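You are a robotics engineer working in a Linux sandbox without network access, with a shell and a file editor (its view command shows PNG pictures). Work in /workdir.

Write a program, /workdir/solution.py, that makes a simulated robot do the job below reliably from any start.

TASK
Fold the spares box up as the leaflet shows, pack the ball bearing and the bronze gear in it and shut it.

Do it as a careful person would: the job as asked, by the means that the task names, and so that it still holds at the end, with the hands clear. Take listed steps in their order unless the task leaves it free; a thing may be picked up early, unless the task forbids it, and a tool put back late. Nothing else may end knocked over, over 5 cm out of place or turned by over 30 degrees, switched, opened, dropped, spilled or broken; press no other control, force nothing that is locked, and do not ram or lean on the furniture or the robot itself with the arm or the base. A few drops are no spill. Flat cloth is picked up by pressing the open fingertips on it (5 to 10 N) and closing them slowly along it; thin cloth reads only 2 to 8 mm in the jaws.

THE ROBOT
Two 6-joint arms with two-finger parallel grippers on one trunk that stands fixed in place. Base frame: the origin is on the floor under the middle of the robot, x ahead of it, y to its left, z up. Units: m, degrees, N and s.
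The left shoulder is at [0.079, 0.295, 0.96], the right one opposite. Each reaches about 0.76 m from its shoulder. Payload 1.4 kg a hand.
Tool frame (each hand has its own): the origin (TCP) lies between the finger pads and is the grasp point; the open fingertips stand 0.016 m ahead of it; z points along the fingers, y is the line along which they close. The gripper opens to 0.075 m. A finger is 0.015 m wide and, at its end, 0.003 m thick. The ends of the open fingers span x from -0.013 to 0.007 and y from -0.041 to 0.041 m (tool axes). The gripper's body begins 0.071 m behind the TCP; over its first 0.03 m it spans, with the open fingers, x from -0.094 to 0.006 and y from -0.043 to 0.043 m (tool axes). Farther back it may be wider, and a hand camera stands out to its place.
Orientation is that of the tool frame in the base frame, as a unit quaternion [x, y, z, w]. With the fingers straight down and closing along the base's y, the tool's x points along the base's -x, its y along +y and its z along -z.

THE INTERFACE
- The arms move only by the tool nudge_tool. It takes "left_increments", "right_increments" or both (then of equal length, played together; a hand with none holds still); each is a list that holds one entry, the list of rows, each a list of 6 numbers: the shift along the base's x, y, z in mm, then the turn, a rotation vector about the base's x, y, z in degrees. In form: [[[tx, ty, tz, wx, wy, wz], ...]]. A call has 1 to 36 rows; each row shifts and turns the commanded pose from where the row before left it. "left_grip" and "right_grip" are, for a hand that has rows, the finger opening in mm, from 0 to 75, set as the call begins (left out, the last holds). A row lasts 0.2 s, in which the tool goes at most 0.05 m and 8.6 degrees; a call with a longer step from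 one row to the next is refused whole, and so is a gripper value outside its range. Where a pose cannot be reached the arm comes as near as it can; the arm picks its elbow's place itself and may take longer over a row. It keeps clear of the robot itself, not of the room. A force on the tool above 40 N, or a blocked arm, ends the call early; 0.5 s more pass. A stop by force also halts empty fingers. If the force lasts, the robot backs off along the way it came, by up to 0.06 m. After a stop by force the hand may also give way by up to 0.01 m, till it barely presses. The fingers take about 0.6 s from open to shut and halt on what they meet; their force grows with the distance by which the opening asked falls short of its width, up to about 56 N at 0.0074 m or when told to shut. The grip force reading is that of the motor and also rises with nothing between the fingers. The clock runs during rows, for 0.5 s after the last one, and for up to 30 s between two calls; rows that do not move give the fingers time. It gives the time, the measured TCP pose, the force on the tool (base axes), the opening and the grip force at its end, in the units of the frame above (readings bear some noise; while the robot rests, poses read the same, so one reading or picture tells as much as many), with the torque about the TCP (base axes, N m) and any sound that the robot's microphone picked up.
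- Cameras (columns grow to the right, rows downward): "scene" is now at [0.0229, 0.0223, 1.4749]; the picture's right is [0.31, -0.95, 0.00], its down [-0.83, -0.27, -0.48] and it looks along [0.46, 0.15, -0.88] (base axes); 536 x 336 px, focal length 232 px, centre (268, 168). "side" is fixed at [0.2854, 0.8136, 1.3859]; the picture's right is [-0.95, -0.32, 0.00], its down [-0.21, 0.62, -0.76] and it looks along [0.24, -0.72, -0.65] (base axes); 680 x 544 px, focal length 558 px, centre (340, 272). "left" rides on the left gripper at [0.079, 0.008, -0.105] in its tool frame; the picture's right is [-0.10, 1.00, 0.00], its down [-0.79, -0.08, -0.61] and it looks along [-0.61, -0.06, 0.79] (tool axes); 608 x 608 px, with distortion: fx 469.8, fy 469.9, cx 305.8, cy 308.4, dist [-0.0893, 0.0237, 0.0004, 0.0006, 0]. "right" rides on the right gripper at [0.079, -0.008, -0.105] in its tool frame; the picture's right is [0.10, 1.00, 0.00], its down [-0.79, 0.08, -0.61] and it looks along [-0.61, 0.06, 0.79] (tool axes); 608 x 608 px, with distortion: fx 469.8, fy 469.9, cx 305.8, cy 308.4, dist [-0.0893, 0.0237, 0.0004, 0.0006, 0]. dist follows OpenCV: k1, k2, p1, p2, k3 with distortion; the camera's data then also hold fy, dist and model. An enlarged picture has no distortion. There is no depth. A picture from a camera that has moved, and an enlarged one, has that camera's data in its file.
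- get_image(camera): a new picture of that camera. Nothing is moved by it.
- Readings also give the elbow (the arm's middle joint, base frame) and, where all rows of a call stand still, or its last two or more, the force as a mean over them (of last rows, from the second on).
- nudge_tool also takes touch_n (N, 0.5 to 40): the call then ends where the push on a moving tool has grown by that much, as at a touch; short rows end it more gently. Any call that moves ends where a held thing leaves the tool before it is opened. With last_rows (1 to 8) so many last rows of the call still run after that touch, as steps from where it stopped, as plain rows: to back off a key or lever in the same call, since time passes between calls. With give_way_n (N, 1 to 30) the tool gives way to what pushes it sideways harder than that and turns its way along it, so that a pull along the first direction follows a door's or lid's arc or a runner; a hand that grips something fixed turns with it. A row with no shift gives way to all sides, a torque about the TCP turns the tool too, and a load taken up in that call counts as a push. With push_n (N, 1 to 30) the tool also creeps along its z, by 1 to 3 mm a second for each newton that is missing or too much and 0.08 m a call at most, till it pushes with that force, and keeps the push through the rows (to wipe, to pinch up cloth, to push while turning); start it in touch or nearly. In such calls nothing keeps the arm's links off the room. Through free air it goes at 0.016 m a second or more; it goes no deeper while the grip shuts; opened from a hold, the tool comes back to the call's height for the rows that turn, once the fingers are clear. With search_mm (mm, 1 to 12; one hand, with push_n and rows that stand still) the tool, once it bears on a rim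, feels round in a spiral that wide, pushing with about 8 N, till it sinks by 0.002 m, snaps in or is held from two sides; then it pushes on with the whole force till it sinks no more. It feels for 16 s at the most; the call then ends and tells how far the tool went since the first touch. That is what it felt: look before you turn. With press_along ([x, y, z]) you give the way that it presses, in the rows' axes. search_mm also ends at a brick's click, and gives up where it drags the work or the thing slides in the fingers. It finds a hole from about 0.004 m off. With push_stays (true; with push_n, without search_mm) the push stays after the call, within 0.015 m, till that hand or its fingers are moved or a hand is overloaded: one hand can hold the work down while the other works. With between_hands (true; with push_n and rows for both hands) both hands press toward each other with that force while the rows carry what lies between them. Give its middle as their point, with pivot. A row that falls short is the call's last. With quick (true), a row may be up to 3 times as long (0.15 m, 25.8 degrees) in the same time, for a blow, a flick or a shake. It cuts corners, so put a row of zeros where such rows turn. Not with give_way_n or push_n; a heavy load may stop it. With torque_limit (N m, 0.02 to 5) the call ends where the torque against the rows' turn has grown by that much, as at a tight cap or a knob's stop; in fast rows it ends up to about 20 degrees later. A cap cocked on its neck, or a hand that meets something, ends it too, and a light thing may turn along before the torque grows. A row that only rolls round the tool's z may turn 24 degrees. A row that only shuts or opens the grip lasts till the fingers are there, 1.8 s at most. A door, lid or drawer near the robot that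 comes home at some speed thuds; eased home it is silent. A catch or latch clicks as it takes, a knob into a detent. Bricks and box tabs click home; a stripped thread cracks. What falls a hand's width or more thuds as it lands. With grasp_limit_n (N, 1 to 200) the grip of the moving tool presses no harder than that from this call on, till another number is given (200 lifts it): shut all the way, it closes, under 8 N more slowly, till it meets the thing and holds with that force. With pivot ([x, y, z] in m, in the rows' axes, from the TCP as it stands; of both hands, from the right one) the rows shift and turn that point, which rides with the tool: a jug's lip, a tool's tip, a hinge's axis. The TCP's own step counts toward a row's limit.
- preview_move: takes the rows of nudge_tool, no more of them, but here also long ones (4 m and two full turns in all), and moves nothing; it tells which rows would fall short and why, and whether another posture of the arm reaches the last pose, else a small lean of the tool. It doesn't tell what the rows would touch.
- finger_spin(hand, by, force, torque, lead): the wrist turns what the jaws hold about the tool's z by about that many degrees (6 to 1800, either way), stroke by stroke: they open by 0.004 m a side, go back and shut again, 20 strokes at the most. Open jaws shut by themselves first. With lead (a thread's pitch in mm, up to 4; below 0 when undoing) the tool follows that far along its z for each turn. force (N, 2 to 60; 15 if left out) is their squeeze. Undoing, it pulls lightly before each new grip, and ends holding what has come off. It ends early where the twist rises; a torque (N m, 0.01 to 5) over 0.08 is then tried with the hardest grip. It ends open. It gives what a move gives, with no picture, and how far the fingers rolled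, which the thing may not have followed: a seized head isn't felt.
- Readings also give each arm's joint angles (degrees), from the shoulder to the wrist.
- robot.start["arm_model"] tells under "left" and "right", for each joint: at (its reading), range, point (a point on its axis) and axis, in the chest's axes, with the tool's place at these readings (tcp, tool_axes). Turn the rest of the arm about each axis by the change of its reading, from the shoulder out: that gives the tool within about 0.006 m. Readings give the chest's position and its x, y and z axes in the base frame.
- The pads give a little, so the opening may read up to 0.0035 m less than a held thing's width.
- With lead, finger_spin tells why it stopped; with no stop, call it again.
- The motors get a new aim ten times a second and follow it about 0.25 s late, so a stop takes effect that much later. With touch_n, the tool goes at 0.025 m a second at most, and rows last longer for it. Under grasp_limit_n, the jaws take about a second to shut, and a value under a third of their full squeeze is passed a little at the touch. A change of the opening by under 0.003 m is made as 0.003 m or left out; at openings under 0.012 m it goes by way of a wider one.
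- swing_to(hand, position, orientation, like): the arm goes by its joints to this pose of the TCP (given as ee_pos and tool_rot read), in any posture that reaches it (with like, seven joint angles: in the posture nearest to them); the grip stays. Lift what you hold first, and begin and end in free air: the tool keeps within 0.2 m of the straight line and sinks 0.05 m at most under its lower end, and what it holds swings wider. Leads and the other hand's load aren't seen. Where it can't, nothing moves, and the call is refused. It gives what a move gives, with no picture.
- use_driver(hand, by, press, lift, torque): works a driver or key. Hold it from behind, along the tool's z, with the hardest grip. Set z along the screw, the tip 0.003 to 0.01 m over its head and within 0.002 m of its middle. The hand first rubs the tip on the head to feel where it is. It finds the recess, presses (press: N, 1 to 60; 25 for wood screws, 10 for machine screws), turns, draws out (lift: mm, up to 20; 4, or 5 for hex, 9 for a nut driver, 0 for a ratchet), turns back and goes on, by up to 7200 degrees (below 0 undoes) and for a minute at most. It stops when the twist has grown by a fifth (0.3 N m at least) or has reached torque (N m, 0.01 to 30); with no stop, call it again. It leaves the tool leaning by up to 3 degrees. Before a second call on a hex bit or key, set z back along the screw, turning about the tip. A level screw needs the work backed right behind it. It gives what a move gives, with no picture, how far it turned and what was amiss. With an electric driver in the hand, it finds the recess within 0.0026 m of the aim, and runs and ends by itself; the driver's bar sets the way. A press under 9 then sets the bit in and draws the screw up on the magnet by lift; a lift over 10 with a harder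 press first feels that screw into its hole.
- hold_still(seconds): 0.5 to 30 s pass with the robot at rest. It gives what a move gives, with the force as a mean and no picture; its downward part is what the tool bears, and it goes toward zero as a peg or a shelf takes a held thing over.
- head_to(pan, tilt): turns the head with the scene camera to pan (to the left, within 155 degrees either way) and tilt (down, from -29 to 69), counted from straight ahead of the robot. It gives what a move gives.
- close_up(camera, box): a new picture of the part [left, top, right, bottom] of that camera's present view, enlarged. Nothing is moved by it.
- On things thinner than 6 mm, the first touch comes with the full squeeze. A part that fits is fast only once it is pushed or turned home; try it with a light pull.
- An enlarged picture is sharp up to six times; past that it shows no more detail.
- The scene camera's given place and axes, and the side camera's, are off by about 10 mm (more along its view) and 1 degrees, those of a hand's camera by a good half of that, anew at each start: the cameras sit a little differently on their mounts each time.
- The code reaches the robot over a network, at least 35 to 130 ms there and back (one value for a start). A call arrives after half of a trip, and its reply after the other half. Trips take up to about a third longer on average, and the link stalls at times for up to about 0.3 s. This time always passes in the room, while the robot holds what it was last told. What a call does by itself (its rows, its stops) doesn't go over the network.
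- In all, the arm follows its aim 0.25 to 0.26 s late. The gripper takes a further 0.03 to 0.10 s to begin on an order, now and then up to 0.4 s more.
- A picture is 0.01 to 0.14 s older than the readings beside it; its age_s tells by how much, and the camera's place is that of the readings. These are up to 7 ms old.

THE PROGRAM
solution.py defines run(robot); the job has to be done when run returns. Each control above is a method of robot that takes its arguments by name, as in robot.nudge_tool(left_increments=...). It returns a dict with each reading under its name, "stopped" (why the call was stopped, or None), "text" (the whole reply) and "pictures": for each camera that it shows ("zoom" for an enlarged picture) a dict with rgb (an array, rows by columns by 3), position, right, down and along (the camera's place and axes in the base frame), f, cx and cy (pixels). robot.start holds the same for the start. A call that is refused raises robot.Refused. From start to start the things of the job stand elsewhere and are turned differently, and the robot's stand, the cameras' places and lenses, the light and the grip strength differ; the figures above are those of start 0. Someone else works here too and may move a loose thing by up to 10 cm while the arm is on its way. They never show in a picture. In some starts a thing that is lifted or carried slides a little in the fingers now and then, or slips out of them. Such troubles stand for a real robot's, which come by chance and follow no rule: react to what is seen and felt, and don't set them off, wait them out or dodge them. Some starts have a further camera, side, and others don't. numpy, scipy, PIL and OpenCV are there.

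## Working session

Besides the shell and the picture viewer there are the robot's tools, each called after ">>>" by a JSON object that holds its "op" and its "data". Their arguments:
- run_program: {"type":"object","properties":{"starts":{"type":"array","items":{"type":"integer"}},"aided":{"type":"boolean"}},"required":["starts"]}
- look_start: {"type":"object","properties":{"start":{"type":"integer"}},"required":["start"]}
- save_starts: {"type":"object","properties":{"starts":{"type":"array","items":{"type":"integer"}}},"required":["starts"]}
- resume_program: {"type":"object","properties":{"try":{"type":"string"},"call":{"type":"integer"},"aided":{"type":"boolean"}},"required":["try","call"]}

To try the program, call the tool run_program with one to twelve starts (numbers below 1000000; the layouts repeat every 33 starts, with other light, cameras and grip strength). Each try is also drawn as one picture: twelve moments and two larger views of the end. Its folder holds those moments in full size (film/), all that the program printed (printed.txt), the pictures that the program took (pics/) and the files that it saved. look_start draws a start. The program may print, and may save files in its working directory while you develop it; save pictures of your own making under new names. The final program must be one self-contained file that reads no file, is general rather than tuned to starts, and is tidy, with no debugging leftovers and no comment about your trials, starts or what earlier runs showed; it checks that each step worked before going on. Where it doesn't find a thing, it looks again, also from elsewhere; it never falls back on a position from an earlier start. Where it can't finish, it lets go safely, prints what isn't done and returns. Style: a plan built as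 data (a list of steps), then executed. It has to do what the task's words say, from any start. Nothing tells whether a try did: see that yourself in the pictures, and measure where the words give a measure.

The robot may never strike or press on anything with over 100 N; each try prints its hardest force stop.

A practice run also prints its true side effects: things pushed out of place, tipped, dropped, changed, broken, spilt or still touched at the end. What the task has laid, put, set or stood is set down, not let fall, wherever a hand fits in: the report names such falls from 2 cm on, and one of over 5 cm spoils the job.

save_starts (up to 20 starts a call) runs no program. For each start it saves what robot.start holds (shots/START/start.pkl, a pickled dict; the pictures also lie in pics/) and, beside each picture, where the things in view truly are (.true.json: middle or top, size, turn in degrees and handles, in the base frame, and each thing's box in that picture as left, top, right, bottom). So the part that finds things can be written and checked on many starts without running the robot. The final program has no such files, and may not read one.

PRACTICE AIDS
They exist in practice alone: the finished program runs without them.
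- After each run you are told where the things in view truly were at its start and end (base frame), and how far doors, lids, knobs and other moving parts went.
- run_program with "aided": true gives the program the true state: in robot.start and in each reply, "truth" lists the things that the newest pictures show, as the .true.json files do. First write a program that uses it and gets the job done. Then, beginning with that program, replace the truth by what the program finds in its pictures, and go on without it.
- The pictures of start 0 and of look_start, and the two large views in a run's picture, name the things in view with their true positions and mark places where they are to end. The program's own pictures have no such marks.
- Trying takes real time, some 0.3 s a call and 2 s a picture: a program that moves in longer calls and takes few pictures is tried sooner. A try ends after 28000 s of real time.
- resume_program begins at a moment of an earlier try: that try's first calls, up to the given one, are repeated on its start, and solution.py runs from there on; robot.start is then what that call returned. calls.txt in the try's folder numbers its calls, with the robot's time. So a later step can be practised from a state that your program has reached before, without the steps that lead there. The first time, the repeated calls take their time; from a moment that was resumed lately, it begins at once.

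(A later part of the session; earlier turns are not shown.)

```bash
cd /workdir; cat dev/d_rig.py dev/e_box.py dev/f_plan.py
```

```text
# ---------------------------------------------------------------- motion

NO_LOAD = np.zeros(6)
EASE = vec(0.35, 0.1, 0.02, 0)         # what is left of a move's last step after each of its closing rows


def push(force, offset=np.zeros(3)):
    """The load of a force that acts at this offset from the middle of the fingertips."""
    force, offset = np.broadcast_arrays(force, offset)
    return np.concatenate([force, cross(offset, force)], -1)


def hand_axes(fingers, x):
    """Tool axes with the fingers along one direction and the camera's side toward another."""
    z = unit(fingers)
    x = unit(x - z * dot(z, x)[..., None])
    return np.stack(np.broadcast_arrays(x, cross(z, x), z), -1)


def down(heading, lean=(0, 0, 0)):
    """Fingers down, their broad back toward this heading; lean is the angle and way by which the wrist leans over."""
    return rot(np.cross(EZ, lean)) @ rot_z(heading) @ np.diag([-1.0, 1, -1])


class Rig:
    """Moves the hands along true poses, and takes pictures."""

    def __init__(self, robot):
        self.robot = robot
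        self.arms = {side: Arm(robot.start, side) for side in HANDS}
        self.scene = View(robot.start["pictures"]["scene"])
        self.heard = []

    def send(self, commands, grips=None, **options):
        """Play joint commands, given for each hand as lists of equal length."""
        for side, gap in (grips or {}).items():
            self.arms[side].opening = gap
        rows = {side: [] for side in commands}
        for step in zip(*commands.values()):
            starts = [self.arms[side].command for side in commands]
            whole = np.array([self.arms[side].row_to(q) for side, q in zip(commands, step)])
            parts = int(max(np.linalg.norm(whole[:, :3], axis=1).max() / 45, np.linalg.norm(whole[:, 3:], axis=1).max() / 8)) + 1
            for side, q0, q1 in zip(commands, starts, step):
                self.arms[side].command = q0
                rows[side] += [self.arms[side].row_to(q0 + (q1 - q0) * (i + 1) / parts).tolist() for i in range(parts)]
        for first in range(0, len(rows[side]), 36):
            call = {side + "_increments": [part[first:first + 36]] for side, part in rows.items()}
            call.update({side + "_grip": float(gap) for side, gap in (grips or {}).items()})
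            reply = self.robot.nudge_tool(**call, **options)
            self.note(reply)
            for side in commands:
                arm = self.arms[side]; (pc, Rc), (pm, Rm) = arm.chain(arm.command)[:2], arm.chain(arm.q)[:2]
                if DEBUG > 1 and norm(pc - pm) > 40: log('      lag', self.robot.n, side, pc - Rc @ TIP - pm + Rm @ TIP, '%.0f mm %.1f deg' % (norm(pc - Rc @ TIP - pm + Rm @ TIP), norm(rotvec(Rc @ Rm.T))), arm.command - arm.q, arm.force, len(rows[side]))
            short = [line for line in reply["text"].split("\n") if "out of reach" in line]
            if reply["stopped"] or short:
                self.stopped(commands, str(reply["stopped"] or short[0]))

    def stopped(self, moving, reason):
        """A stop puts the commands where the hands are. After a slip the hand that stood still presses on as it did."""
        slipped = "left the tool" in reason
        before = {side: [arm.command] for side, arm in self.arms.items() if side not in moving and slipped}
        for side, arm in self.arms.items():
            if side in moving or self.reply["stopped"]:
                arm.command, arm.exact = arm.q.copy(), False
                if side not in before:
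                    arm.wanted, arm.offset, arm.give, arm.goal = arm.q.copy(), np.zeros(6), np.zeros(6), None
        if before:
            self.send(before)
        raise (Slipped if slipped else Failed)("a move was stopped: " + reason)

    def renew(self, side):
        """Tell the robot outright where a hand in free air is to be, so that its command is known again."""
        arm = self.arms[side]
        p, R = arm.chain(arm.command)[:2]
        self.note(self.robot.swing_to(hand=side, position=((p - R @ TIP + TABLE * EZ) / 1000).tolist(),
                                      orientation=Rotation.from_matrix(R).as_quat().tolist()))
        arm.exact = True

    def note(self, reply):
        for arm in self.arms.values():
            arm.read(reply)
        self.reply = reply

    def move(self, paths, speed=150, grips=None, rest=0, **options):
        """Lead hands through waypoints (place, axes[, force]) together, at this speed in mm/s."""
        commands = {side: [] for side in paths}
        now = {side: self.arms[side].goal or (*self.arms[side].pose(), NO_LOAD) for side in paths}
        steps = {side: [] for side in paths}
        legs = list(zip(*paths.values()))
        for ways in legs:
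            last = ways is legs[-1]
            ways = {side: (*way, NO_LOAD)[:3] for side, way in zip(paths, ways)}
            turns = {side: rotvec(ways[side][1] @ now[side][1].T) for side in paths}
            count = 1 + int(max(max(np.linalg.norm(ways[side][0] - now[side][0]) / (0.2 * speed),
                                    np.linalg.norm(turns[side]) / 7,
                                    np.linalg.norm((ways[side][2] - now[side][2])[:3]) / 4) for side in paths))
            for side in paths:
                (p0, R0, f0), (p1, _, f1) = now[side], ways[side]
                for t in np.r_[np.arange(1, count), count - (EASE if last else EASE[-1:])] / count:
                    q = self.arms[side].solve(p0 + t * (p1 - p0), rot(t * turns[side]) @ R0)
                    if self.arms[side].margin(q) < 1.5:
                        raise Failed(f"the {side} hand cannot reach {np.round(p1)} {np.round(q)}")
                    steps[side].append((q, f0 + t * (f1 - f0)))
            now = ways
        for side in paths:
            arm = self.arms[side]
            commands[side] = [arm.aim(q, force) for q, force in steps[side]]
            commands[side] += commands[side][-1:] * rest
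            arm.goal = now[side]
        self.send(commands, grips, **options)

    def settle(self, side, within=1.2):
        """Correct a hand that is in free air till it reads at its goal. It does not press on where it meets something."""
        arm = self.arms[side]
        arm.learn_sag()
        for _ in range(6):
            miss = arm.pose()[0] - arm.goal[0]
            if norm(miss) < within or arm.force @ unit(miss) > 13:
                break
            q0, q1 = arm.command, arm.correct(arm.solve(*arm.goal[:2]))
            self.send({side: [q0 + (q1 - q0) * t for t in (0.75, 0.93, 1)]})
        arm.wanted, arm.offset = arm.q.copy(), arm.command - arm.q
        if norm(arm.pose()[0] - arm.goal[0]) > 9:
            raise Failed(f"something is in the way of the {side} hand")

    def go(self, side, *ways, speed=150, grip=None, within=None, rest=0, **options):
        self.move({side: list(ways)}, speed, None if grip is None else {side: grip}, rest, **options)
        if within:
            self.settle(side, within=within)

    def follow(self, side, ways, speed=60, most=8, **options):
        """Lead a hand against a resistance, pushing harder where it stays behind, by up to about this many newtons."""
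        for way in ways:
            self.go(side, way, speed=speed, **options)
            self.press_on(side, most)

    def press_on(self, side, most):
        arm = self.arms[side]
        arm.trim = arm.trim + 0.65 * (arm.wanted - arm.q)
        arm.trim *= min(1, 5 * most / norm(arm.chain(arm.q + arm.trim)[0] - arm.chain(arm.q)[0]))

    def travel(self, goals, grips=None):
        """Take hands through free air to these postures, all joints turning evenly."""
        starts = {side: self.arms[side].wanted for side in goals}
        count = 3 + int(max(np.abs(goals[side] - starts[side]).max() for side in goals) / 6)
        commands = {}
        for side, q in goals.items():
            arm = self.arms[side]
            arm.trim, arm.goal = np.zeros(6), (*arm.true_chain(q)[:2], NO_LOAD)
            commands[side] = [arm.aim(starts[side] + t * (q - starts[side]), NO_LOAD)
                              for t in np.r_[np.arange(1, count), count - EASE] / count]
        self.send(commands, grips)

    def grip(self, side, gap, rows=3, **options):
        self.send({side: [self.arms[side].command] * rows}, {side: gap}, **options)

    def hand_view(self, side):
        """A picture of a hand's camera, placed where the camera truly is."""
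        arm = self.arms[side]
        view = View(self.robot.get_image(camera=side)["pictures"][side])
        view.q = arm.joints_of(view)
        view.p, view.R = arm.camera_pose(view.q)
        return view

    def sight(self, side, view, points, ways):
        """Learn the arm's errors from a picture of a known outline."""
        arm = self.arms[side]
        spread = locate_camera(view, points, ways, arm.camera[1].T @ -arm.camera[0])
        if spread is None:
            return False
        spread = 4 * spread + np.diag([0.7 ** 2] * 3 + [0.2 ** 2] * 3)
        arm.sightings.append((view.q, view.p, view.R, np.linalg.cholesky(np.linalg.inv(spread)).T))
        return True

    def sight_fingertips(self, side, views):
        arm = self.arms[side]
        corners = np.array([[6, way * (arm.gap / 2 + 1.4), 0] for way in (-1, 1)])
        offset, turn = arm.mount()
        pixels = find_fingertips(views, views[0].pixels((corners - offset) @ turn))
        if pixels is not None:
            arm.tips_seen = views[0], corners, pixels
        return pixels is not None


# ---------------------------------------------------------------- the box

def mirrored(half):
    return half + [(-x, y) for x, y in half[::-1]]


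# Panels of the flat blank: parent, a point on the crease, the direction away from the crease, and the outline.
PANELS = {
    "base": (None, (0, 0), (1, 0), mirrored([(76.4, -76.5), (76.4, 76.6)])),
    "front wall": ("base", (0, -76.5), (0, -1), mirrored([(78, -76.5), (78, -121.6)])),
    "wall top": ("front wall", (0, -121.6), (0, -1), mirrored([(73.5, -121.6), (73.5, -128.3)])),
    "inner wall": ("wall top", (0, -128.3), (0, -1), mirrored(
        [(73.2, -128.3), (70.6, -170.2), (60, -170.2), (57, -173.2), (27, -173.2), (24, -170.2)])),
    "back wall": ("base", (0, 76.6), (0, 1), mirrored([(76, 76.6), (76, 121.6)])),
    "lid": ("back wall", (0, 121.6), (0, 1), mirrored([(72, 121.6), (72, 264.5)])),
    "lid flap": ("lid", (0, 264.5), (0, 1), mirrored([(66, 264.5), (55.1, 299)])),
}
for hand, way in (("right", 1), ("left", -1)):
    for name, parent, crease, out, shape in (
            ("side", "base", (76.4, 0), (1, 0), [(76.4, -73.2), (121.3, -73.2), (121.3, 73.2), (76.4, 73.2)]),
            ("front ear", hand + " side", (99.6, -73.2), (0, -1),
             [(79.9, -73.2), (79.9, -130.8), (109.5, -130.8), (119.3, -111), (119.3, -73.2)]),
            ("back ear", hand + " side", (99.6, 73.2), (0, 1),
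             [(79.9, 73.2), (79.9, 124.9), (109.3, 124.9), (119.3, 104.9), (119.3, 73.2)]),
            ("lid wing", "lid", (72, 192), (1, 0),
             [(72, 127.6), (81.1, 130.1), (90.1, 137.8), (99.2, 150.4), (108.4, 168), (108.4, 242.7), (72, 256.2)])):
        PANELS[hand + " " + name] = (parent, (way * crease[0], crease[1]), (way * out[0], out[1]),
                                     [(way * x, y) for x, y in shape])


class Box:
    """Where the box lies, and how far each crease is folded."""

    def __init__(self, centre, yaw, angles=None):
        self.centre, self.yaw = vec(centre[0], centre[1], 0), yaw
        self.angles = {name: 0.0 for name in PANELS} | (angles or {})

    def folded(self, angles):
        return Box(self.centre, self.yaw, self.angles | angles)

    def frame(self, name):
        """R, t that take a panel's points from the flat blank to the world."""
        parent, crease, out, _ = PANELS[name]
        if parent is None:
            return rot_z(self.yaw), self.centre
        R, t = self.frame(parent)
        turn, pivot = rot(self.angles[name] * vec(out[1], -out[0], 0)), vec(*crease, CARD / 2)
        return R @ turn, t + R @ (pivot - turn @ pivot)

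    def at(self, name, *p):
        R, t = self.frame(name)
        return R @ vec(*p) + t

    def crease(self, name):
        """Origin and axes of a crease: away from it in the parent's plane, along it, and out of the parent's inner face."""
        parent, crease, out, _ = PANELS[name]
        R, t = self.frame(parent)
        return R @ vec(*crease, CARD / 2) + t, R @ np.array([[out[0], -out[1], 0], [out[1], out[0], 0], [0, 0, 1.0]])

    def panel(self, name):
        """Origin and axes of a panel: away from its crease, along it, and out of its inner face."""
        origin, axes = self.crease(name)
        return origin, axes @ rot(-self.angles[name] * EY)

    def raised_points(self, names):
        """Points all over those of these panels that stand off the table."""
        points = [np.zeros((0, 3))]
        for name in names:
            R, t = self.frame(name)
            points.append(SURFACES[name] @ R.T + t)
        points = np.concatenate(points)
        return points[points[:, 2] > 2 * CARD]


def surface_points(outline, step=9):
    corners = np.array(outline, float)
    rim = [a + t * (b - a) for a, b in zip(corners, np.roll(corners, -1, 0))
           for t in np.linspace(0, 1, 1 + int(norm(b - a) / 6), endpoint=False)]
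    low, high = corners.min(0), corners.max(0)
    inner = [(x, y) for x in np.arange(low[0] + step, high[0], 1.5 * step) for y in np.arange(low[1] + step, high[1], 1.5 * step)
             if cv2.pointPolygonTest(corners.astype(np.float32), (x, y), True) > 4]
    return np.array([(x, y, CARD / 2) for x, y in rim + inner])


def extent(name):
    """A panel's length from its crease, and its two ends along the crease."""
    _, crease, out, outline = PANELS[name]
    corners = np.array(outline) - crease
    along = corners @ [-out[1], out[0]]
    return (corners @ out).max(), along.min(), along.max()


SURFACES = {name: surface_points(panel[3]) for name, panel in PANELS.items()}
THINGS = {"ball bearing": (52, 18), "bronze gear": (54, 16)}       # width and height


def thing_points(name):
    """Points round a thing's upper rim, from the middle of its foot."""
    width, height = THINGS[name]
    turns = np.arange(0, 360, 15)
    return vecs(width / 2 * cosd(turns), width / 2 * sind(turns), height)


# ---------------------------------------------------------------- choosing how to hold the hands

# A finger by height over its tip: where its sloping edge lies along the tool's x, and how thick it is.
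FIN_HEIGHT, FIN_EDGE, FIN_THICK = np.array([(0, -5.5, 2.5), (16, -20, 6), (26, -30, 8), (36, -40, 12), (56, -62, 21), (71, -95, 27)]).T
FIN_FRONT = 6.5
PARKED = {"left": (vec(290, 330, 190), down(0, (-20, 0, 0))), "right": (vec(290, -330, 190), down(0, (-20, 0, 0)))}
HOLDS = np.array([down(heading, lean * vec(cosd(way), sind(way), 0)) for heading in range(0, 360, 15)
                  for lean in (0, 12, 24, 36, 48) for way in range(0, 360, 30) if lean or not way])

FINGER_SKIN = np.array([(x, way * np.interp(h, FIN_HEIGHT, FIN_THICK), -h) for h in range(0, 56, 3) for way in (-1, 1)
                        for x in np.linspace(FIN_FRONT, np.interp(h, FIN_HEIGHT, FIN_EDGE), 4 + h // 3)], np.float32)


def finger_points(gap=0, step=2):
    """Points along the fingers' edges, from the middle of the fingertips in the tool's axes."""
    h = np.r_[0:30:step, 30:71:5]
    edge, thick = np.interp(h, FIN_HEIGHT, FIN_EDGE), np.interp(h, FIN_HEIGHT, FIN_THICK)
    return np.concatenate([vecs(x, way * (gap / 2 + thick), -h) for x in (FIN_FRONT, edge) for way in (-1, 1)])


def lowest(R, gap=0):
    """The hand's lowest point, from the middle of the fingertips."""
    points = finger_points(gap) @ inverse(R)
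    weight = np.exp(points[..., 2].min(-1, keepdims=True) - points[..., 2]) ** 3
    return (points * weight[..., None]).sum(-2) / weight.sum(-1)[..., None]


def hand_distances(p, R, gap, points):
    """For each pose, how near the fingers and the gripper's body come to these points."""
    X = inverse(R).astype(np.float32) @ points.T.astype(np.float32) - turned(inverse(R), p).astype(np.float32)[..., None]
    x, y, h = X[:, 0], np.abs(X[:, 1]), -X[:, 2]
    body = np.maximum(np.maximum(np.abs(x + 45) - 53, y - 44), np.abs(h - 98) - 27)
    y -= gap / 2
    near = (x < FIN_FRONT + 12) & (y > -12) & (y < 20 + h / 3) & (h > -12) & (h < 83)
    x, y, h, fingers = x[near], y[near], h[near], np.full_like(body, 12)
    fingers[near] = np.max([x - FIN_FRONT, 0.74 * (np.interp(h, FIN_HEIGHT, FIN_EDGE) - x),
                            y - np.interp(h, FIN_HEIGHT, FIN_THICK), -y, -h, h - 71], 0)
    return fingers.min(1), body.min(1)


def rating(marks):
    return marks.min(0) + 0.1 * marks.mean(0) - 0.1


class Ways:
    """Possible paths of one hand, rated: 1 is ample room everywhere, below 0 won't do.

    A path begins and ends in free air. p, R and load run over the paths and their waypoints; gaps and boxes give
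    the opening and the box's state at each waypoint; the fingers may touch the panels named in touched."""

    def __init__(self, arm, scene, p, R, load, gaps, boxes, touched, merit=1, keep=150):
        count, length = p.shape[:2]
        R, load = np.broadcast_to(R, (count, length, 3, 3)), np.broadcast_to(load, (count, length, 6))
        gaps, merit = np.broadcast_to(gaps, length), np.broadcast_to(merit, count)
        index = np.flatnonzero(merit > 0)
        index = index[arm.margin(arm.solve(p[index, length // 2], R[index, length // 2], 1)) > 0]
        q = arm.solve(p[index], R[index], 2)
        forced = q + arm.yielding(q, load[index])
        marks = [merit[index], (np.minimum(arm.margin(q), arm.margin(forced)).min(1) - 4) / 14,
                 (MOST_LAG - arm.lag(q, forced - q).max(1)) / 15]
        marks = np.minimum(marks + [np.full(len(q), 1.3)], 1.3)
        park = arm.solve(*PARKED[arm.side])
        postures = np.concatenate([park + np.c_[[0.4, 0.6, 0.8]] * (q[:, :1] - park), q,
                                   park + np.c_[[0.8, 0.6, 0.4]] * (q[:, -1:] - park)], 1)
        stages = [(k + 3, gaps[i], scene.obstacles(boxes[i], touched if 0 < k < length - 1 else ()))
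                  for k in sorted(range(-3, length + 3), key=lambda k: abs(k - length / 2)) for i in [np.clip(k, 0, length - 1)]]
        order, best = np.argsort(-rating(marks)), np.zeros(0, int)
        for first in range(0, min(len(order), 1200), 200):
            batch = order[first:first + 200]
            bar = np.clip(rating(marks[:, best[-1]]), -0.3, 0.9) if len(best) == keep else -0.3
            for k, gap, obstacles in stages:
                batch = batch[rating(marks[:, batch]) > bar]
                if len(batch):
                    marks[-1, batch] = np.minimum(marks[-1, batch], self.clearance(arm, scene, postures[batch, k], gap, obstacles))
            best = np.r_[best, batch]
            best = best[np.argsort(-rating(marks[:, best]))[:keep]]
            if len(best) == keep and rating(marks[:, best[-1]]) > 0.9:
                break
        self.side, self.index, self.score, self.marks = arm.side, index[best], rating(marks[:, best]), marks.T[best]
        self.p, self.R, self.load = p[self.index], R[self.index], load[self.index]
        self.balls = arm.balls(*arm.chain(np.concatenate([q[best], forced[best, 1:-1], postures[best][:, [1, 2, -3, -2]]], 1)))

    @staticmethod
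    def clearance(arm, scene, q, gap, obstacles):
        p, R, axes, points = arm.true_chain(q)
        balls = arm.balls(p, R, axes, points)
        fingers = finger_points(gap)
        marks = [((balls[..., 2] - RADII).min(1) - 6) / 12, (scene.room(balls) - RADII).min(1) / 20,
                 (p[:, 2] + (R[:, 2] @ fingers[fingers[:, 2] < -20].T).min(1) - 4) / 6]
        for points, finger_room in zip(obstacles, (2.5, -20)):
            if len(points):
                fingers, body = hand_distances(p, R, gap, points)
                rest = cKDTree(points).query(balls[:, 10:], distance_upper_bound=80)[0] - RADII[10:]
                marks += [(fingers - finger_room) / 6, (body - 4) / 10, (rest.min(1) - 8) / 15]
        return np.min(marks, 0)

    def path(self, i):
        return list(zip(self.p[i], self.R[i], self.load[i]))


def best_pair(holder, worker):
    """The best paths of a hand that holds still and one that works: their rating and their numbers."""
    best, length = (-9, 0, 0), holder.p.shape[1]
    still = holder.balls[:, [length - 2, 2 * length - 3]]
    rooms = cKDTree(still.reshape(-1, 3)).query(worker.balls, distance_upper_bound=130)[0] - RADII
    owner, _, kind = np.nonzero(rooms < 80)
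    balls = worker.balls[rooms < 80].astype(np.float32)
    for n, i in enumerate(np.argsort(np.arange(len(holder.score)) % 7, kind="stable")):
        if best[0] > 0.9 or n > 60:
            break
        if holder.score[i] <= best[0]:
            continue
        rest = worker.score[owner] > best[0]
        own, others = still[i].reshape(-1, 3).astype(np.float32), balls[rest]
        squares = dot(own, own)[:, None] + np.einsum("ij,ij->i", others, others) - 2 * own @ others.T
        room = (np.sqrt(np.abs(squares)) - np.tile(RADII, 2).astype(np.float32)[:, None]).min(0) - RADII[kind[rest]]
        score = np.minimum(worker.score, holder.score[i])
        np.minimum.at(score, owner[rest][room < 35], (room[room < 35] - 8) / 20)
        if score.max() > best[0]:
            best = score.max(), i, score.argmax()
    return best
```

```bash
cd /workdir; sed -n 1,370p dev/g_ops.py
```

```text
# ---------------------------------------------------------------- paths on the card

SPRING = 0.54                          # share of its deepest fold that a crease keeps
MOMENT = 1.4                           # N mm that a crease resists with, per mm of its length
DRAG = 11                              # N with which the card is pressed to slide it
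SLIDING = 56                           # angle between a panel and the hand's level from which its edge slides on the pad
# Stages of the front wall's roll: angles of the wall, its top and the inner wall; how far the finger reaches past the
# edge; the jaws' opening; the hand's outward lean; the force outward and upward.
ROLL = (((9, 10, 9), 9, 0, 22, (-2.6, 1)), ((21, 11, 10), 12, 0, 20, (-2.8, 0.5)), ((36, 12, 11), 15, 0, 17, (-2.3, 0)),
        ((54, 12, 11), 17, 20, 15, (-2.2, 0)), ((74, 10, 10), 18, 42, 15, (-1.8, 0)), ((90, 12, 11), 18, 42, 15, (-2.5, -1)),
        ((91, 30, 14), 18, 42, 15, (-3.5, -3)), ((91, 48, 14), 18, 42, 15, (-2, -4.5)), ((90, 66, 14), 18, 42, 15, (-0.5, -6)),
        ((90, 82, 14), 18, 42, 15, (0, -7)), ((90, 90, 42), 16, 29, 12, (-3, -8)), ((90, 90, 62), 13, 22, 6, (-4, -6)))
# Stages of the lid's way: the back wall's angle, the lid's, and how far from the lid's crease the finger pushes.
SHUTTING = ((48, 4, 100), (62, 8, 70), (77, 10, 48), (90, 12, 38), (90, 30, 44), (90, 48, 58), (90, 58, 74), (90, 64, 88))
TUCK_GAP = 41                          # opening of the jaws that straddle the crease of the lid's flap
PAD = vec(-3, 0, -9)                   # where the pads hold a thing, from the middle of the fingertips
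FRONT_EARS = ["left front ear", "right front ear"]
BACK_EARS = ["left back ear", "right back ear"]


def other(side):
    return HANDS[1 - HANDS.index(side)]


def leaning(R):
    return np.degrees(np.arccos(np.clip(-R[..., 2, 2], -1, 1)))


def grid(*ranges):
    return [a.ravel().astype(float) for a in np.meshgrid(*ranges)]


def stacked(ways):
    """Waypoints, each given for many paths, as arrays over the paths and their waypoints."""
    count = max(len(way[0]) for way in ways)
    return [np.stack([np.broadcast_to((*way, NO_LOAD)[k], (count, *shape)) for way in ways], 1)
            for k, shape in enumerate([(3,), (3, 3), (6,)])]


def backed(way, by=70, rise=1.0):
    """A waypoint in free air, back along the fingers and upward."""
    p, R = way[:2]
    return p + by * unit(rise * EZ - R[..., 2]), R


def crease_moment(name):
    _, low, high = extent(name)
    return MOMENT * (high - low)


def bending(name, rest, angle):
    """The moment that it takes to fold a crease from its angle of rest on to this one."""
    return crease_moment(name) * np.clip((angle - rest) / (rest / SPRING - rest + 8) - rest / 250, 0, 1)


def carried(name):
    """A panel and all that hang on it."""
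    return [name] + [panel for child in PANELS if PANELS[child][0] == name for panel in carried(child)]


def lowest_corner(R):
    """The lower corner of a fingertip, from its middle."""
    return R[..., 0] * np.where(R[..., 2, :1] > 0, FIN_EDGE[0], FIN_FRONT)


def spanning(box, name, s, level, angle, force=0, rise=0, shift=0):
    """Waypoints of jaws that span a panel from its crease to its edge, one finger on the card and one beside it,
    and turn with it."""
    origin, axes = box.crease(name)
    turn = rot(-angle * axes[:, 1])
    R = turn @ rot(np.degrees(2.7 / span(name)) * axes[:, 1]) @ level
    middle = vecs(span(name) / 2, s, 0.1) @ axes.T - lowest_corner(level)[..., 2:] * EZ
    p = origin + middle @ turn.T + rise * EZ + shift * axes[:, 0]
    if not angle:
        return p, R, push(-force * EZ, lowest_corner(R))
    bending = np.r_[0, 0, 0, -min(angle / 13, 1) * crease_moment(name) * axes[:, 1]]
    return p, R, push(-force * EZ - axes[:, 0], (vecs(0, s, 0) @ axes.T - middle @ turn.T + lowest_corner(R)) * [1, 1, 0] - (p * EZ)) + bending


def pinching(box, name, s, level, inset, roll, gap, force=0, rise=0):
    """Waypoints of open jaws whose inner finger stands so far inside a crease, while the outer one is rolled up."""
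    origin, axes = box.crease(name)
    R = rot(-roll * axes[:, 1]) @ level
    across = R[..., 1] * np.sign(R[..., 1] @ axes[:, 0])[..., None] * gap / 2
    corner = lowest_corner(R)
    p = origin + vecs(-inset, s, CARD / 2 + 2.5 * sind(roll) + rise) @ axes.T + across - corner[..., 2:] * EZ
    return p, R, push(-force * EZ, corner - across) + np.r_[0, 0, 0, -min(roll / 20, 1) * crease_moment(name) * axes[:, 1]] * (force > 0)


def span(name):
    return {"inner wall": 42, "wall top": 48.7}.get(name, extent(name)[0])


def stroke(length, start, most):
    """Stages (inset, roll, opening, the panel's angle) in which jaws draw a panel up from its angle of rest.

    While the panel meets the outer finger steeply its edge sticks, and the hand rolls with it; then the edge slides."""
    inset = 68 - length * cosd(start)
    stages = [(inset, 0, 68, start)]
    rolls = np.arange(0, most + 0.1, 0.5)
    while stages[-1][1] < most - 3 and stages[-1][3] - stages[-1][1] < SLIDING:
        inset, gap = stages[-1][0] - 0.8, stages[-1][2] - 3.05
        slants = np.degrees(np.arcsin(np.minimum(sind(start) + inset / length * sind(rolls), 0.99)))
        k = np.abs(length * cosd(slants) + inset * cosd(rolls) - gap).argmin()
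        stages.append((inset, rolls[k], gap, rolls[k] + slants[k]))
    while SLIDING - 4 < stages[-1][3] - stages[-1][1] < 74:
        inset, roll, gap, _ = stages[-1]
        roll, gap = min(roll + 6, most), gap - 5.5
        stages.append((inset, roll, gap, roll + np.degrees(np.arccos((gap - inset * cosd(roll)) / length))))
    return stages


def clamping(box, name, r, s, slant, flip):
    """Jaws round a panel, their tips r from its crease and s along it; slant turns the fingers in its plane."""
    origin, axes = box.panel(name)
    R = hand_axes(-vecs(cosd(slant), sind(slant), 0), vecs(-flip * sind(slant), flip * cosd(slant), 0))
    return origin + vecs(r, s, 0) @ axes.T, axes @ R


def pushing(box, name, about, overlap, s, R, moment=0, thrust=0, gap=0):
    """Waypoints at which the (inner) finger reaches so far past a panel's edge and pushes it from outside to fold the
    crease named by about, with a thrust toward that crease; and by what angle the finger overhangs the edge."""
    origin, axes = box.panel(name)
    hinge, ground = box.crease(about)
    edge = origin + vecs(span(name), s, -CARD / 2) @ axes.T
    rise = np.degrees(np.arctan2(-axes[2, 0], -axes[2, 2])) + 180
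    upright = axes @ rot(-max(90 - rise, 0) * EY if rise < 300 else (rise - 450) * EY)
    points = finger_points(0, 1)
    if gap:
        points[:, 1] = np.minimum(points[:, 1], 0) - gap / 2
    mirror = vecs(1, np.sign(R[..., 1] @ cross(axes[:, 1], EZ) + 1e-9), 1)
    points = points * mirror[:, None] @ inverse(R) @ upright
    tip = points[:, finger_points(0, 1)[:, 2] == 0, 0].min(1)

    def leads(overlap):
        return points[..., 2] - 3 * np.maximum(points[..., 0] - tip[:, None] - overlap, 0)

    lead = leads(overlap).max(1)
    weight = np.exp(leads(overlap) - lead[:, None])
    contact = (points * weight[..., None]).sum(1) / weight.sum(1)[:, None]
    p = edge - vecs(overlap + tip, contact[:, 1], lead) @ upright.T
    contact = contact @ upright.T
    lever = p + contact - hinge
    lever -= ground[:, 1] * (lever @ ground[:, 1])[:, None]
    force = moment * cross(lever, ground[:, 1]) / dot(lever, lever)[:, None] - thrust * unit(lever)
    return (p, R, push(force, contact)), np.degrees(np.arctan2(leads(overlap + 6).max(1) - leads(overlap - 3).max(1), 9))


def touching(box, name, r, s, R):
    """Where shut fingers touch a panel's outer face with their tips r from its crease: the fingertips' place, the point
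    of touch from there, and how far that is from the crease."""
    origin, axes = box.panel(name)
    skin = FINGER_SKIN @ (inverse(R) @ axes).astype(np.float32)
    lead = skin[..., 2] - 2 * np.maximum(skin[..., 0] + r - span(name), 0)
    weight = np.exp(lead - lead.max(1, keepdims=True))
    contact = (weight[:, None] @ skin)[:, 0] / weight.sum(1)[:, None]
    return origin + vecs(r, s - contact[:, 1], -CARD / 2 - lead.max(1)) @ axes.T, contact @ axes.T, r + contact[:, 0]


class Hands:
    def __init__(self, rig, box):
        self.rig, self.box = rig, box
        self.back_x = 680
        self.things = {}

    def room(self, points):
        x, z = points[..., 0], points[..., 2]
        body = np.hypot(np.maximum(x - 175, 0), np.maximum(z - 145, 0))
        return np.minimum(self.back_x + 0.4 * z - x, body)

    def obstacles(self, box, touched):
        """Points of the raised panels and the loose things: those to keep clear of, and those that may be touched."""
        return [np.concatenate([box.raised_points([name for name in PANELS if (name in touched) == which])]
                               + [place + thing_points(name) for name, place in self.things.items() if (name in touched) == which])
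                for which in (False, True)]

    def ways(self, side, ways, gaps, boxes, touched, **options):
        return Ways(self.rig.arms[side], self, *stacked(ways), gaps, boxes, touched, **options)

    def withdraw(self):
        """Let go and take both hands up and away, wherever they are."""
        for side, arm in sorted(self.rig.arms.items(), key=lambda item: -item[1].pose()[0][2]):
            p, R = arm.pose()
            arm.trim = np.zeros(6)
            for ways in ([(p, R)], [(p + max(75 - p[2], 15) * EZ, R)]):
                try:
                    self.rig.go(side, *ways, speed=80, grip=min(arm.gap + 14, 75) if arm.gap > 1 else None)
                except Failed:
                    pass
            self.park(side)

    def park(self, *sides):
        self.rig.travel({side: self.rig.arms[side].solve(*PARKED[side]) for side in sides or HANDS})
        for side in sides or HANDS:
            if not self.rig.arms[side].exact:
                self.rig.renew(side)

    def enter(self, side, way, gap):
        self.rig.travel({side: self.rig.arms[side].solve(*way[:2])}, {side: gap})

    def alone(self, works):
        """The better hand for a job: rating, hand, path and the path's number."""
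        choices = [(ways.score[0], ways.side, ways.path(0), ways.index[0]) for ways in map(works, HANDS) if len(ways.score)]
        return max(choices, key=lambda choice: choice[0], default=(-9, None, None, None))

    def pair(self, holds, works):
        """The same with the other hand holding; its path comes last."""
        best = -9, None, None, None, None
        for worker in sorted(map(works, HANDS), key=lambda ways: -ways.score[:40].sum()):
            if best[0] < 0.9 and len(worker.score) and worker.score[0] > best[0]:
                holder = holds(other(worker.side))
                score, i, k = best_pair(holder, worker) if len(holder.score) else (-9, 0, 0)
                if score > best[0]:
                    best = score, worker.side, worker.path(k), worker.index[k], holder.path(i)
        return best

    # ---- holding the card down

    def holds(self, side, spots, boxes, force=15, height=CARD, touched=(), lean=0):
        """Ways to press shut fingers on one of these spots of the base, best with this lean toward the lid."""
        R = np.tile(HOLDS, (len(spots), 1, 1))
        corner = lowest(R)
        p = np.repeat([self.box.at("base", x, y, height) for x, y in spots], len(HOLDS), 0) - corner
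        way = p, R, push(-force * EZ, corner)
        return self.ways(side, [backed(way)] + [way] * len(boxes) + [backed(way)], 0, boxes[:1] + boxes + boxes[-1:], touched,
                         merit=1.2 - leaning(rot(lean * rot_z(self.box.yaw)[:, 0]) @ R) / 80)

    def press(self, side, path):
        p, R, load = path[1]
        self.enter(side, path[0], 0)
        self.rig.go(side, (p + 5 * EZ, R), within=2)
        self.rig.go(side, (p, R), (p, R, load), speed=14)

    def lift(self, side, path):
        p, R = self.rig.arms[side].pose()
        self.rig.go(side, (p, path[-1][1]), (p + 8 * EZ, path[-1][1]), path[-1])
        self.park(side)

    def between(self, centre, yaw, count=4):
        """The box on its way to another place."""
        return [Box(self.box.centre[:2] + t * (centre - self.box.centre[:2]), self.box.yaw + t * wrap(yaw - self.box.yaw),
                    self.box.angles) for t in np.linspace(0, 1, count)]

    def drags(self, side, centre, yaw, spots):
        """Ways to press the open fingers on the card and slide it to another place."""
        spot, heading, lean = grid(range(len(spots)), np.arange(0, 360, 15), np.arange(-30, 31, 10))
        boxes = self.between(centre, yaw)
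        level = rot_z(heading) @ rot(vecs(0, lean, 0)) @ down(0)
        places = np.c_[spots, [CARD] * len(spots)][spot.astype(int)] - lowest_corner(level)
        ways = [(box.centre + places @ rot_z(box.yaw).T, rot_z(box.yaw) @ level) for box in boxes]
        slide = 0.33 * (ways[-1][0] - ways[0][0]) / (norm(ways[-1][0] - ways[0][0]) + 15)[:, None]
        pressed = [(p, R, push(DRAG * (slide * (k > 0) - EZ), lowest_corner(R))) for k, (p, R) in enumerate(ways)]
        return self.ways(side, [backed(ways[0])] + pressed + [backed(ways[-1])], 75, boxes[:1] + boxes + boxes[-1:], (),
                         merit=1.25 - np.abs(lean) / 80 - spot / 20, keep=1)

    def drag(self, centre, yaw, spots=((0, 0),)):
        score, side, path, _ = self.alone(lambda side: self.drags(side, vec(*centre), yaw, spots))
        log('drag', side, '%.2f' % score, desc(path))
        rig = self.rig
        self.enter(side, path[0], 75)
        rig.go(side, (path[1][0] + 5 * EZ, path[1][1]), within=2)
        rig.go(side, path[1][:2], path[1], speed=14)
        rig.go(side, *path[2:-1], speed=50)
        p, R = rig.arms[side].pose()
        rig.go(side, (p, R, push(-DRAG * EZ)), (p, R), (p + 8 * EZ, R), path[-1])
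        self.park(side)

    # ---- picking a flat panel off the table

    @staticmethod
    def middle(name):
        return 13 * PANELS[name][2][0] * ("wing" in name)

    def pinch_holds(self, name):
        """Places along a crease, and level hands that close across it."""
        s, heading, lean = grid((0,) if name == "wall top" else (0, 22, -22), (90, -90), (-8, -4, 0, 4, 8))
        level = self.box.crease(name)[1] @ rot(vecs(lean, 0, 0)) @ rot_z(heading) @ down(0)
        return s + self.middle(name), level, 1.2 - np.abs(lean) / 25 - np.abs(s) / 200

    def pinches(self, side, name, top):
        s, level, merit = self.pinch_holds(name)
        ways = [spanning(self.box, name, s, level, angle, force) for angle, force in ((0, 14), (top / 2, 10), (top, 5))]
        boxes = [self.box.folded({name: angle}) for angle in (0, 0, top / 2, top, top / 2)]
        return self.ways(side, [backed(ways[0])] + ways + [backed(ways[0], 80)], span(name) + vec(10, 0, 0, 0, 20), boxes,
                         carried(name) + FRONT_EARS * (name == "wall top"), merit=merit, keep=1)

    def tighten(self, side, least, steps):
        """Shut the jaws in their smallest steps till they squeeze."""
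        arm = self.rig.arms[side]
        for _ in range(steps):
            if arm.squeeze < least:
                self.rig.grip(side, arm.opening - 3.05, rows=2)
        return arm.squeeze > 2

    def lift_edge(self, side, name, s, level, top):
        """Pinch a flat panel between a finger pressed on it and one at its edge, and turn it up. Tells if it held."""
        rig, arm, gap = self.rig, self.rig.arms[side], span(name)

        def at(angle, force=0, **more):
            return spanning(self.box, name, s, level, angle, force, **more)

        rig.go(side, at(0, rise=4, shift=-3), within=1.5, grip=gap + 18, grasp_limit_n=200); t = []
        try:
            rig.go(side, at(0, shift=-3), at(0, 9, shift=-3), speed=12)
            for opening in gap + vec(12.6, 7.3, 2):
                rig.go(side, at(0, 9, shift=-5), grip=opening)
            shift = (arm.pose()[0] - at(0)[0]) @ self.box.crease(name)[1][:, 0]
            rig.go(side, at(0, 20, shift=shift), speed=12); t = ['%.1f g%.1f S%.0f' % (shift, arm.gap, arm.squeeze)]
            held = self.tighten(side, 4, 3); t.append('g%.1f S%.0f' % (arm.gap, arm.squeeze))
            for angle, force, least in ((2, 20, 11), (13, 19, 7), (28, 17, 5), (top, 27 - top / 3, 0)):
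                if held:
                    rig.go(side, at(angle, force, shift=shift), speed=30); t.append('%d: g%.1f S%.0f' % (angle, arm.gap, arm.squeeze))
                    held = self.tighten(side, least, 1); t[-1] += '>%.0f' % arm.squeeze
            log('   edge', ' | '.join(t))
        except Failed as e:
            held = False; log('   edge', e, ' | '.join(t))
        p, R = arm.pose()
        rig.go(side, (p + 3 * EZ, R), rest=1, grip=gap + 6)
        rig.go(side, (p + 14 * EZ, R), at(0, rise=32), grip=gap + 10)
        return held

    def draw_up(self, side, name, s, level, most):
        """Press one finger inside the crease of a panel that stands off the table, and draw it up with the other."""
        rig, arm = self.rig, self.rig.arms[side]
        stages = stroke(span(name), self.box.angles[name], most)

        def at(inset, roll, gap, force=0, rise=0):
            return pinching(self.box, name, s, level, inset, roll, gap, force, rise)

        inset, _, gap, start = stages[0]
        rig.go(side, at(inset + 1, 0, gap + 7, rise=span(name) * sind(start) + 10), grip=gap + 7)
        rig.go(side, at(inset + 1, 0, gap + 7, rise=4), within=1.5)
        t = []
        try:
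            rig.go(side, at(inset + 1, 0, gap + 7), at(inset + 1, 0, gap + 7, 18), speed=12)
            rig.go(side, at(inset, 0, gap + 2, 18), grip=gap + 2)
            if start < 40:
                self.tighten(side, 1.5, 2)
            more = min(arm.opening - gap, 0) if start < 40 else 0; t = ['%.0f: want %.1f g%.1f S%.0f' % (start, gap, arm.gap, arm.squeeze)]
            for inset, roll, gap, angle in stages[1:]:
                rig.go(side, at(inset + more, roll, gap + more, min(18, 27 - roll / 3)), grip=gap + more if arm.squeeze < 9 else None, speed=50)
                if DEBUG: rig.robot.get_image(camera=side); b = truth_box(rig.robot, self.box); p, R = arm.pose(); o, ax = b.crease(name); t.append('r%d th%d/%d a%d/%d S%.0f' % (roll, angle, b.angles[name], inset, (o - p + R[:, 1] * np.sign(R[:, 1] @ ax[:, 0]) * arm.gap / 2) @ ax[:, 0], arm.squeeze))
            self.spy('drawn', side)
            for _, _, gap, _ in stages[-2:0:-2]:
                if gap < inset + span(name) * cosd(SPRING * angle):
                    rig.go(side, at(inset + more, roll, gap + more, 14), grip=gap + more)
        except Failed as e:
            t.append(str(e))
        log('   draw', ' | '.join(t))
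        gap = min(inset + span(name) * cosd(SPRING * angle) + 9, 75)
        rig.go(side, at(inset, roll / 2, gap, 8), grip=gap)
        rig.go(side, at(inset, 0, gap), at(inset, 0, gap, rise=span(name) + 8))

    def pinch(self, name, enough):
        for roll in (52, 44, 38, 33, 28, 24):
            score, side, path, i = self.alone(lambda side: self.pinches(side, name, roll))
            if score > 0.5:
                break
        log('pinch', name, side, roll, '%.2f' % score, desc(path[1:2]))
        s, level = [part[i] for part in self.pinch_holds(name)[:2]]
        self.enter(side, path[0], span(name) + 18)
        for _ in range(8):
            if self.box.angles[name] < 20:
                self.lift_edge(side, name, s, level, roll)
            else:
                self.draw_up(side, name, s, level, roll)
            self.see('stroke')
            if enough():
                break
        self.rig.go(side, path[-1])
```

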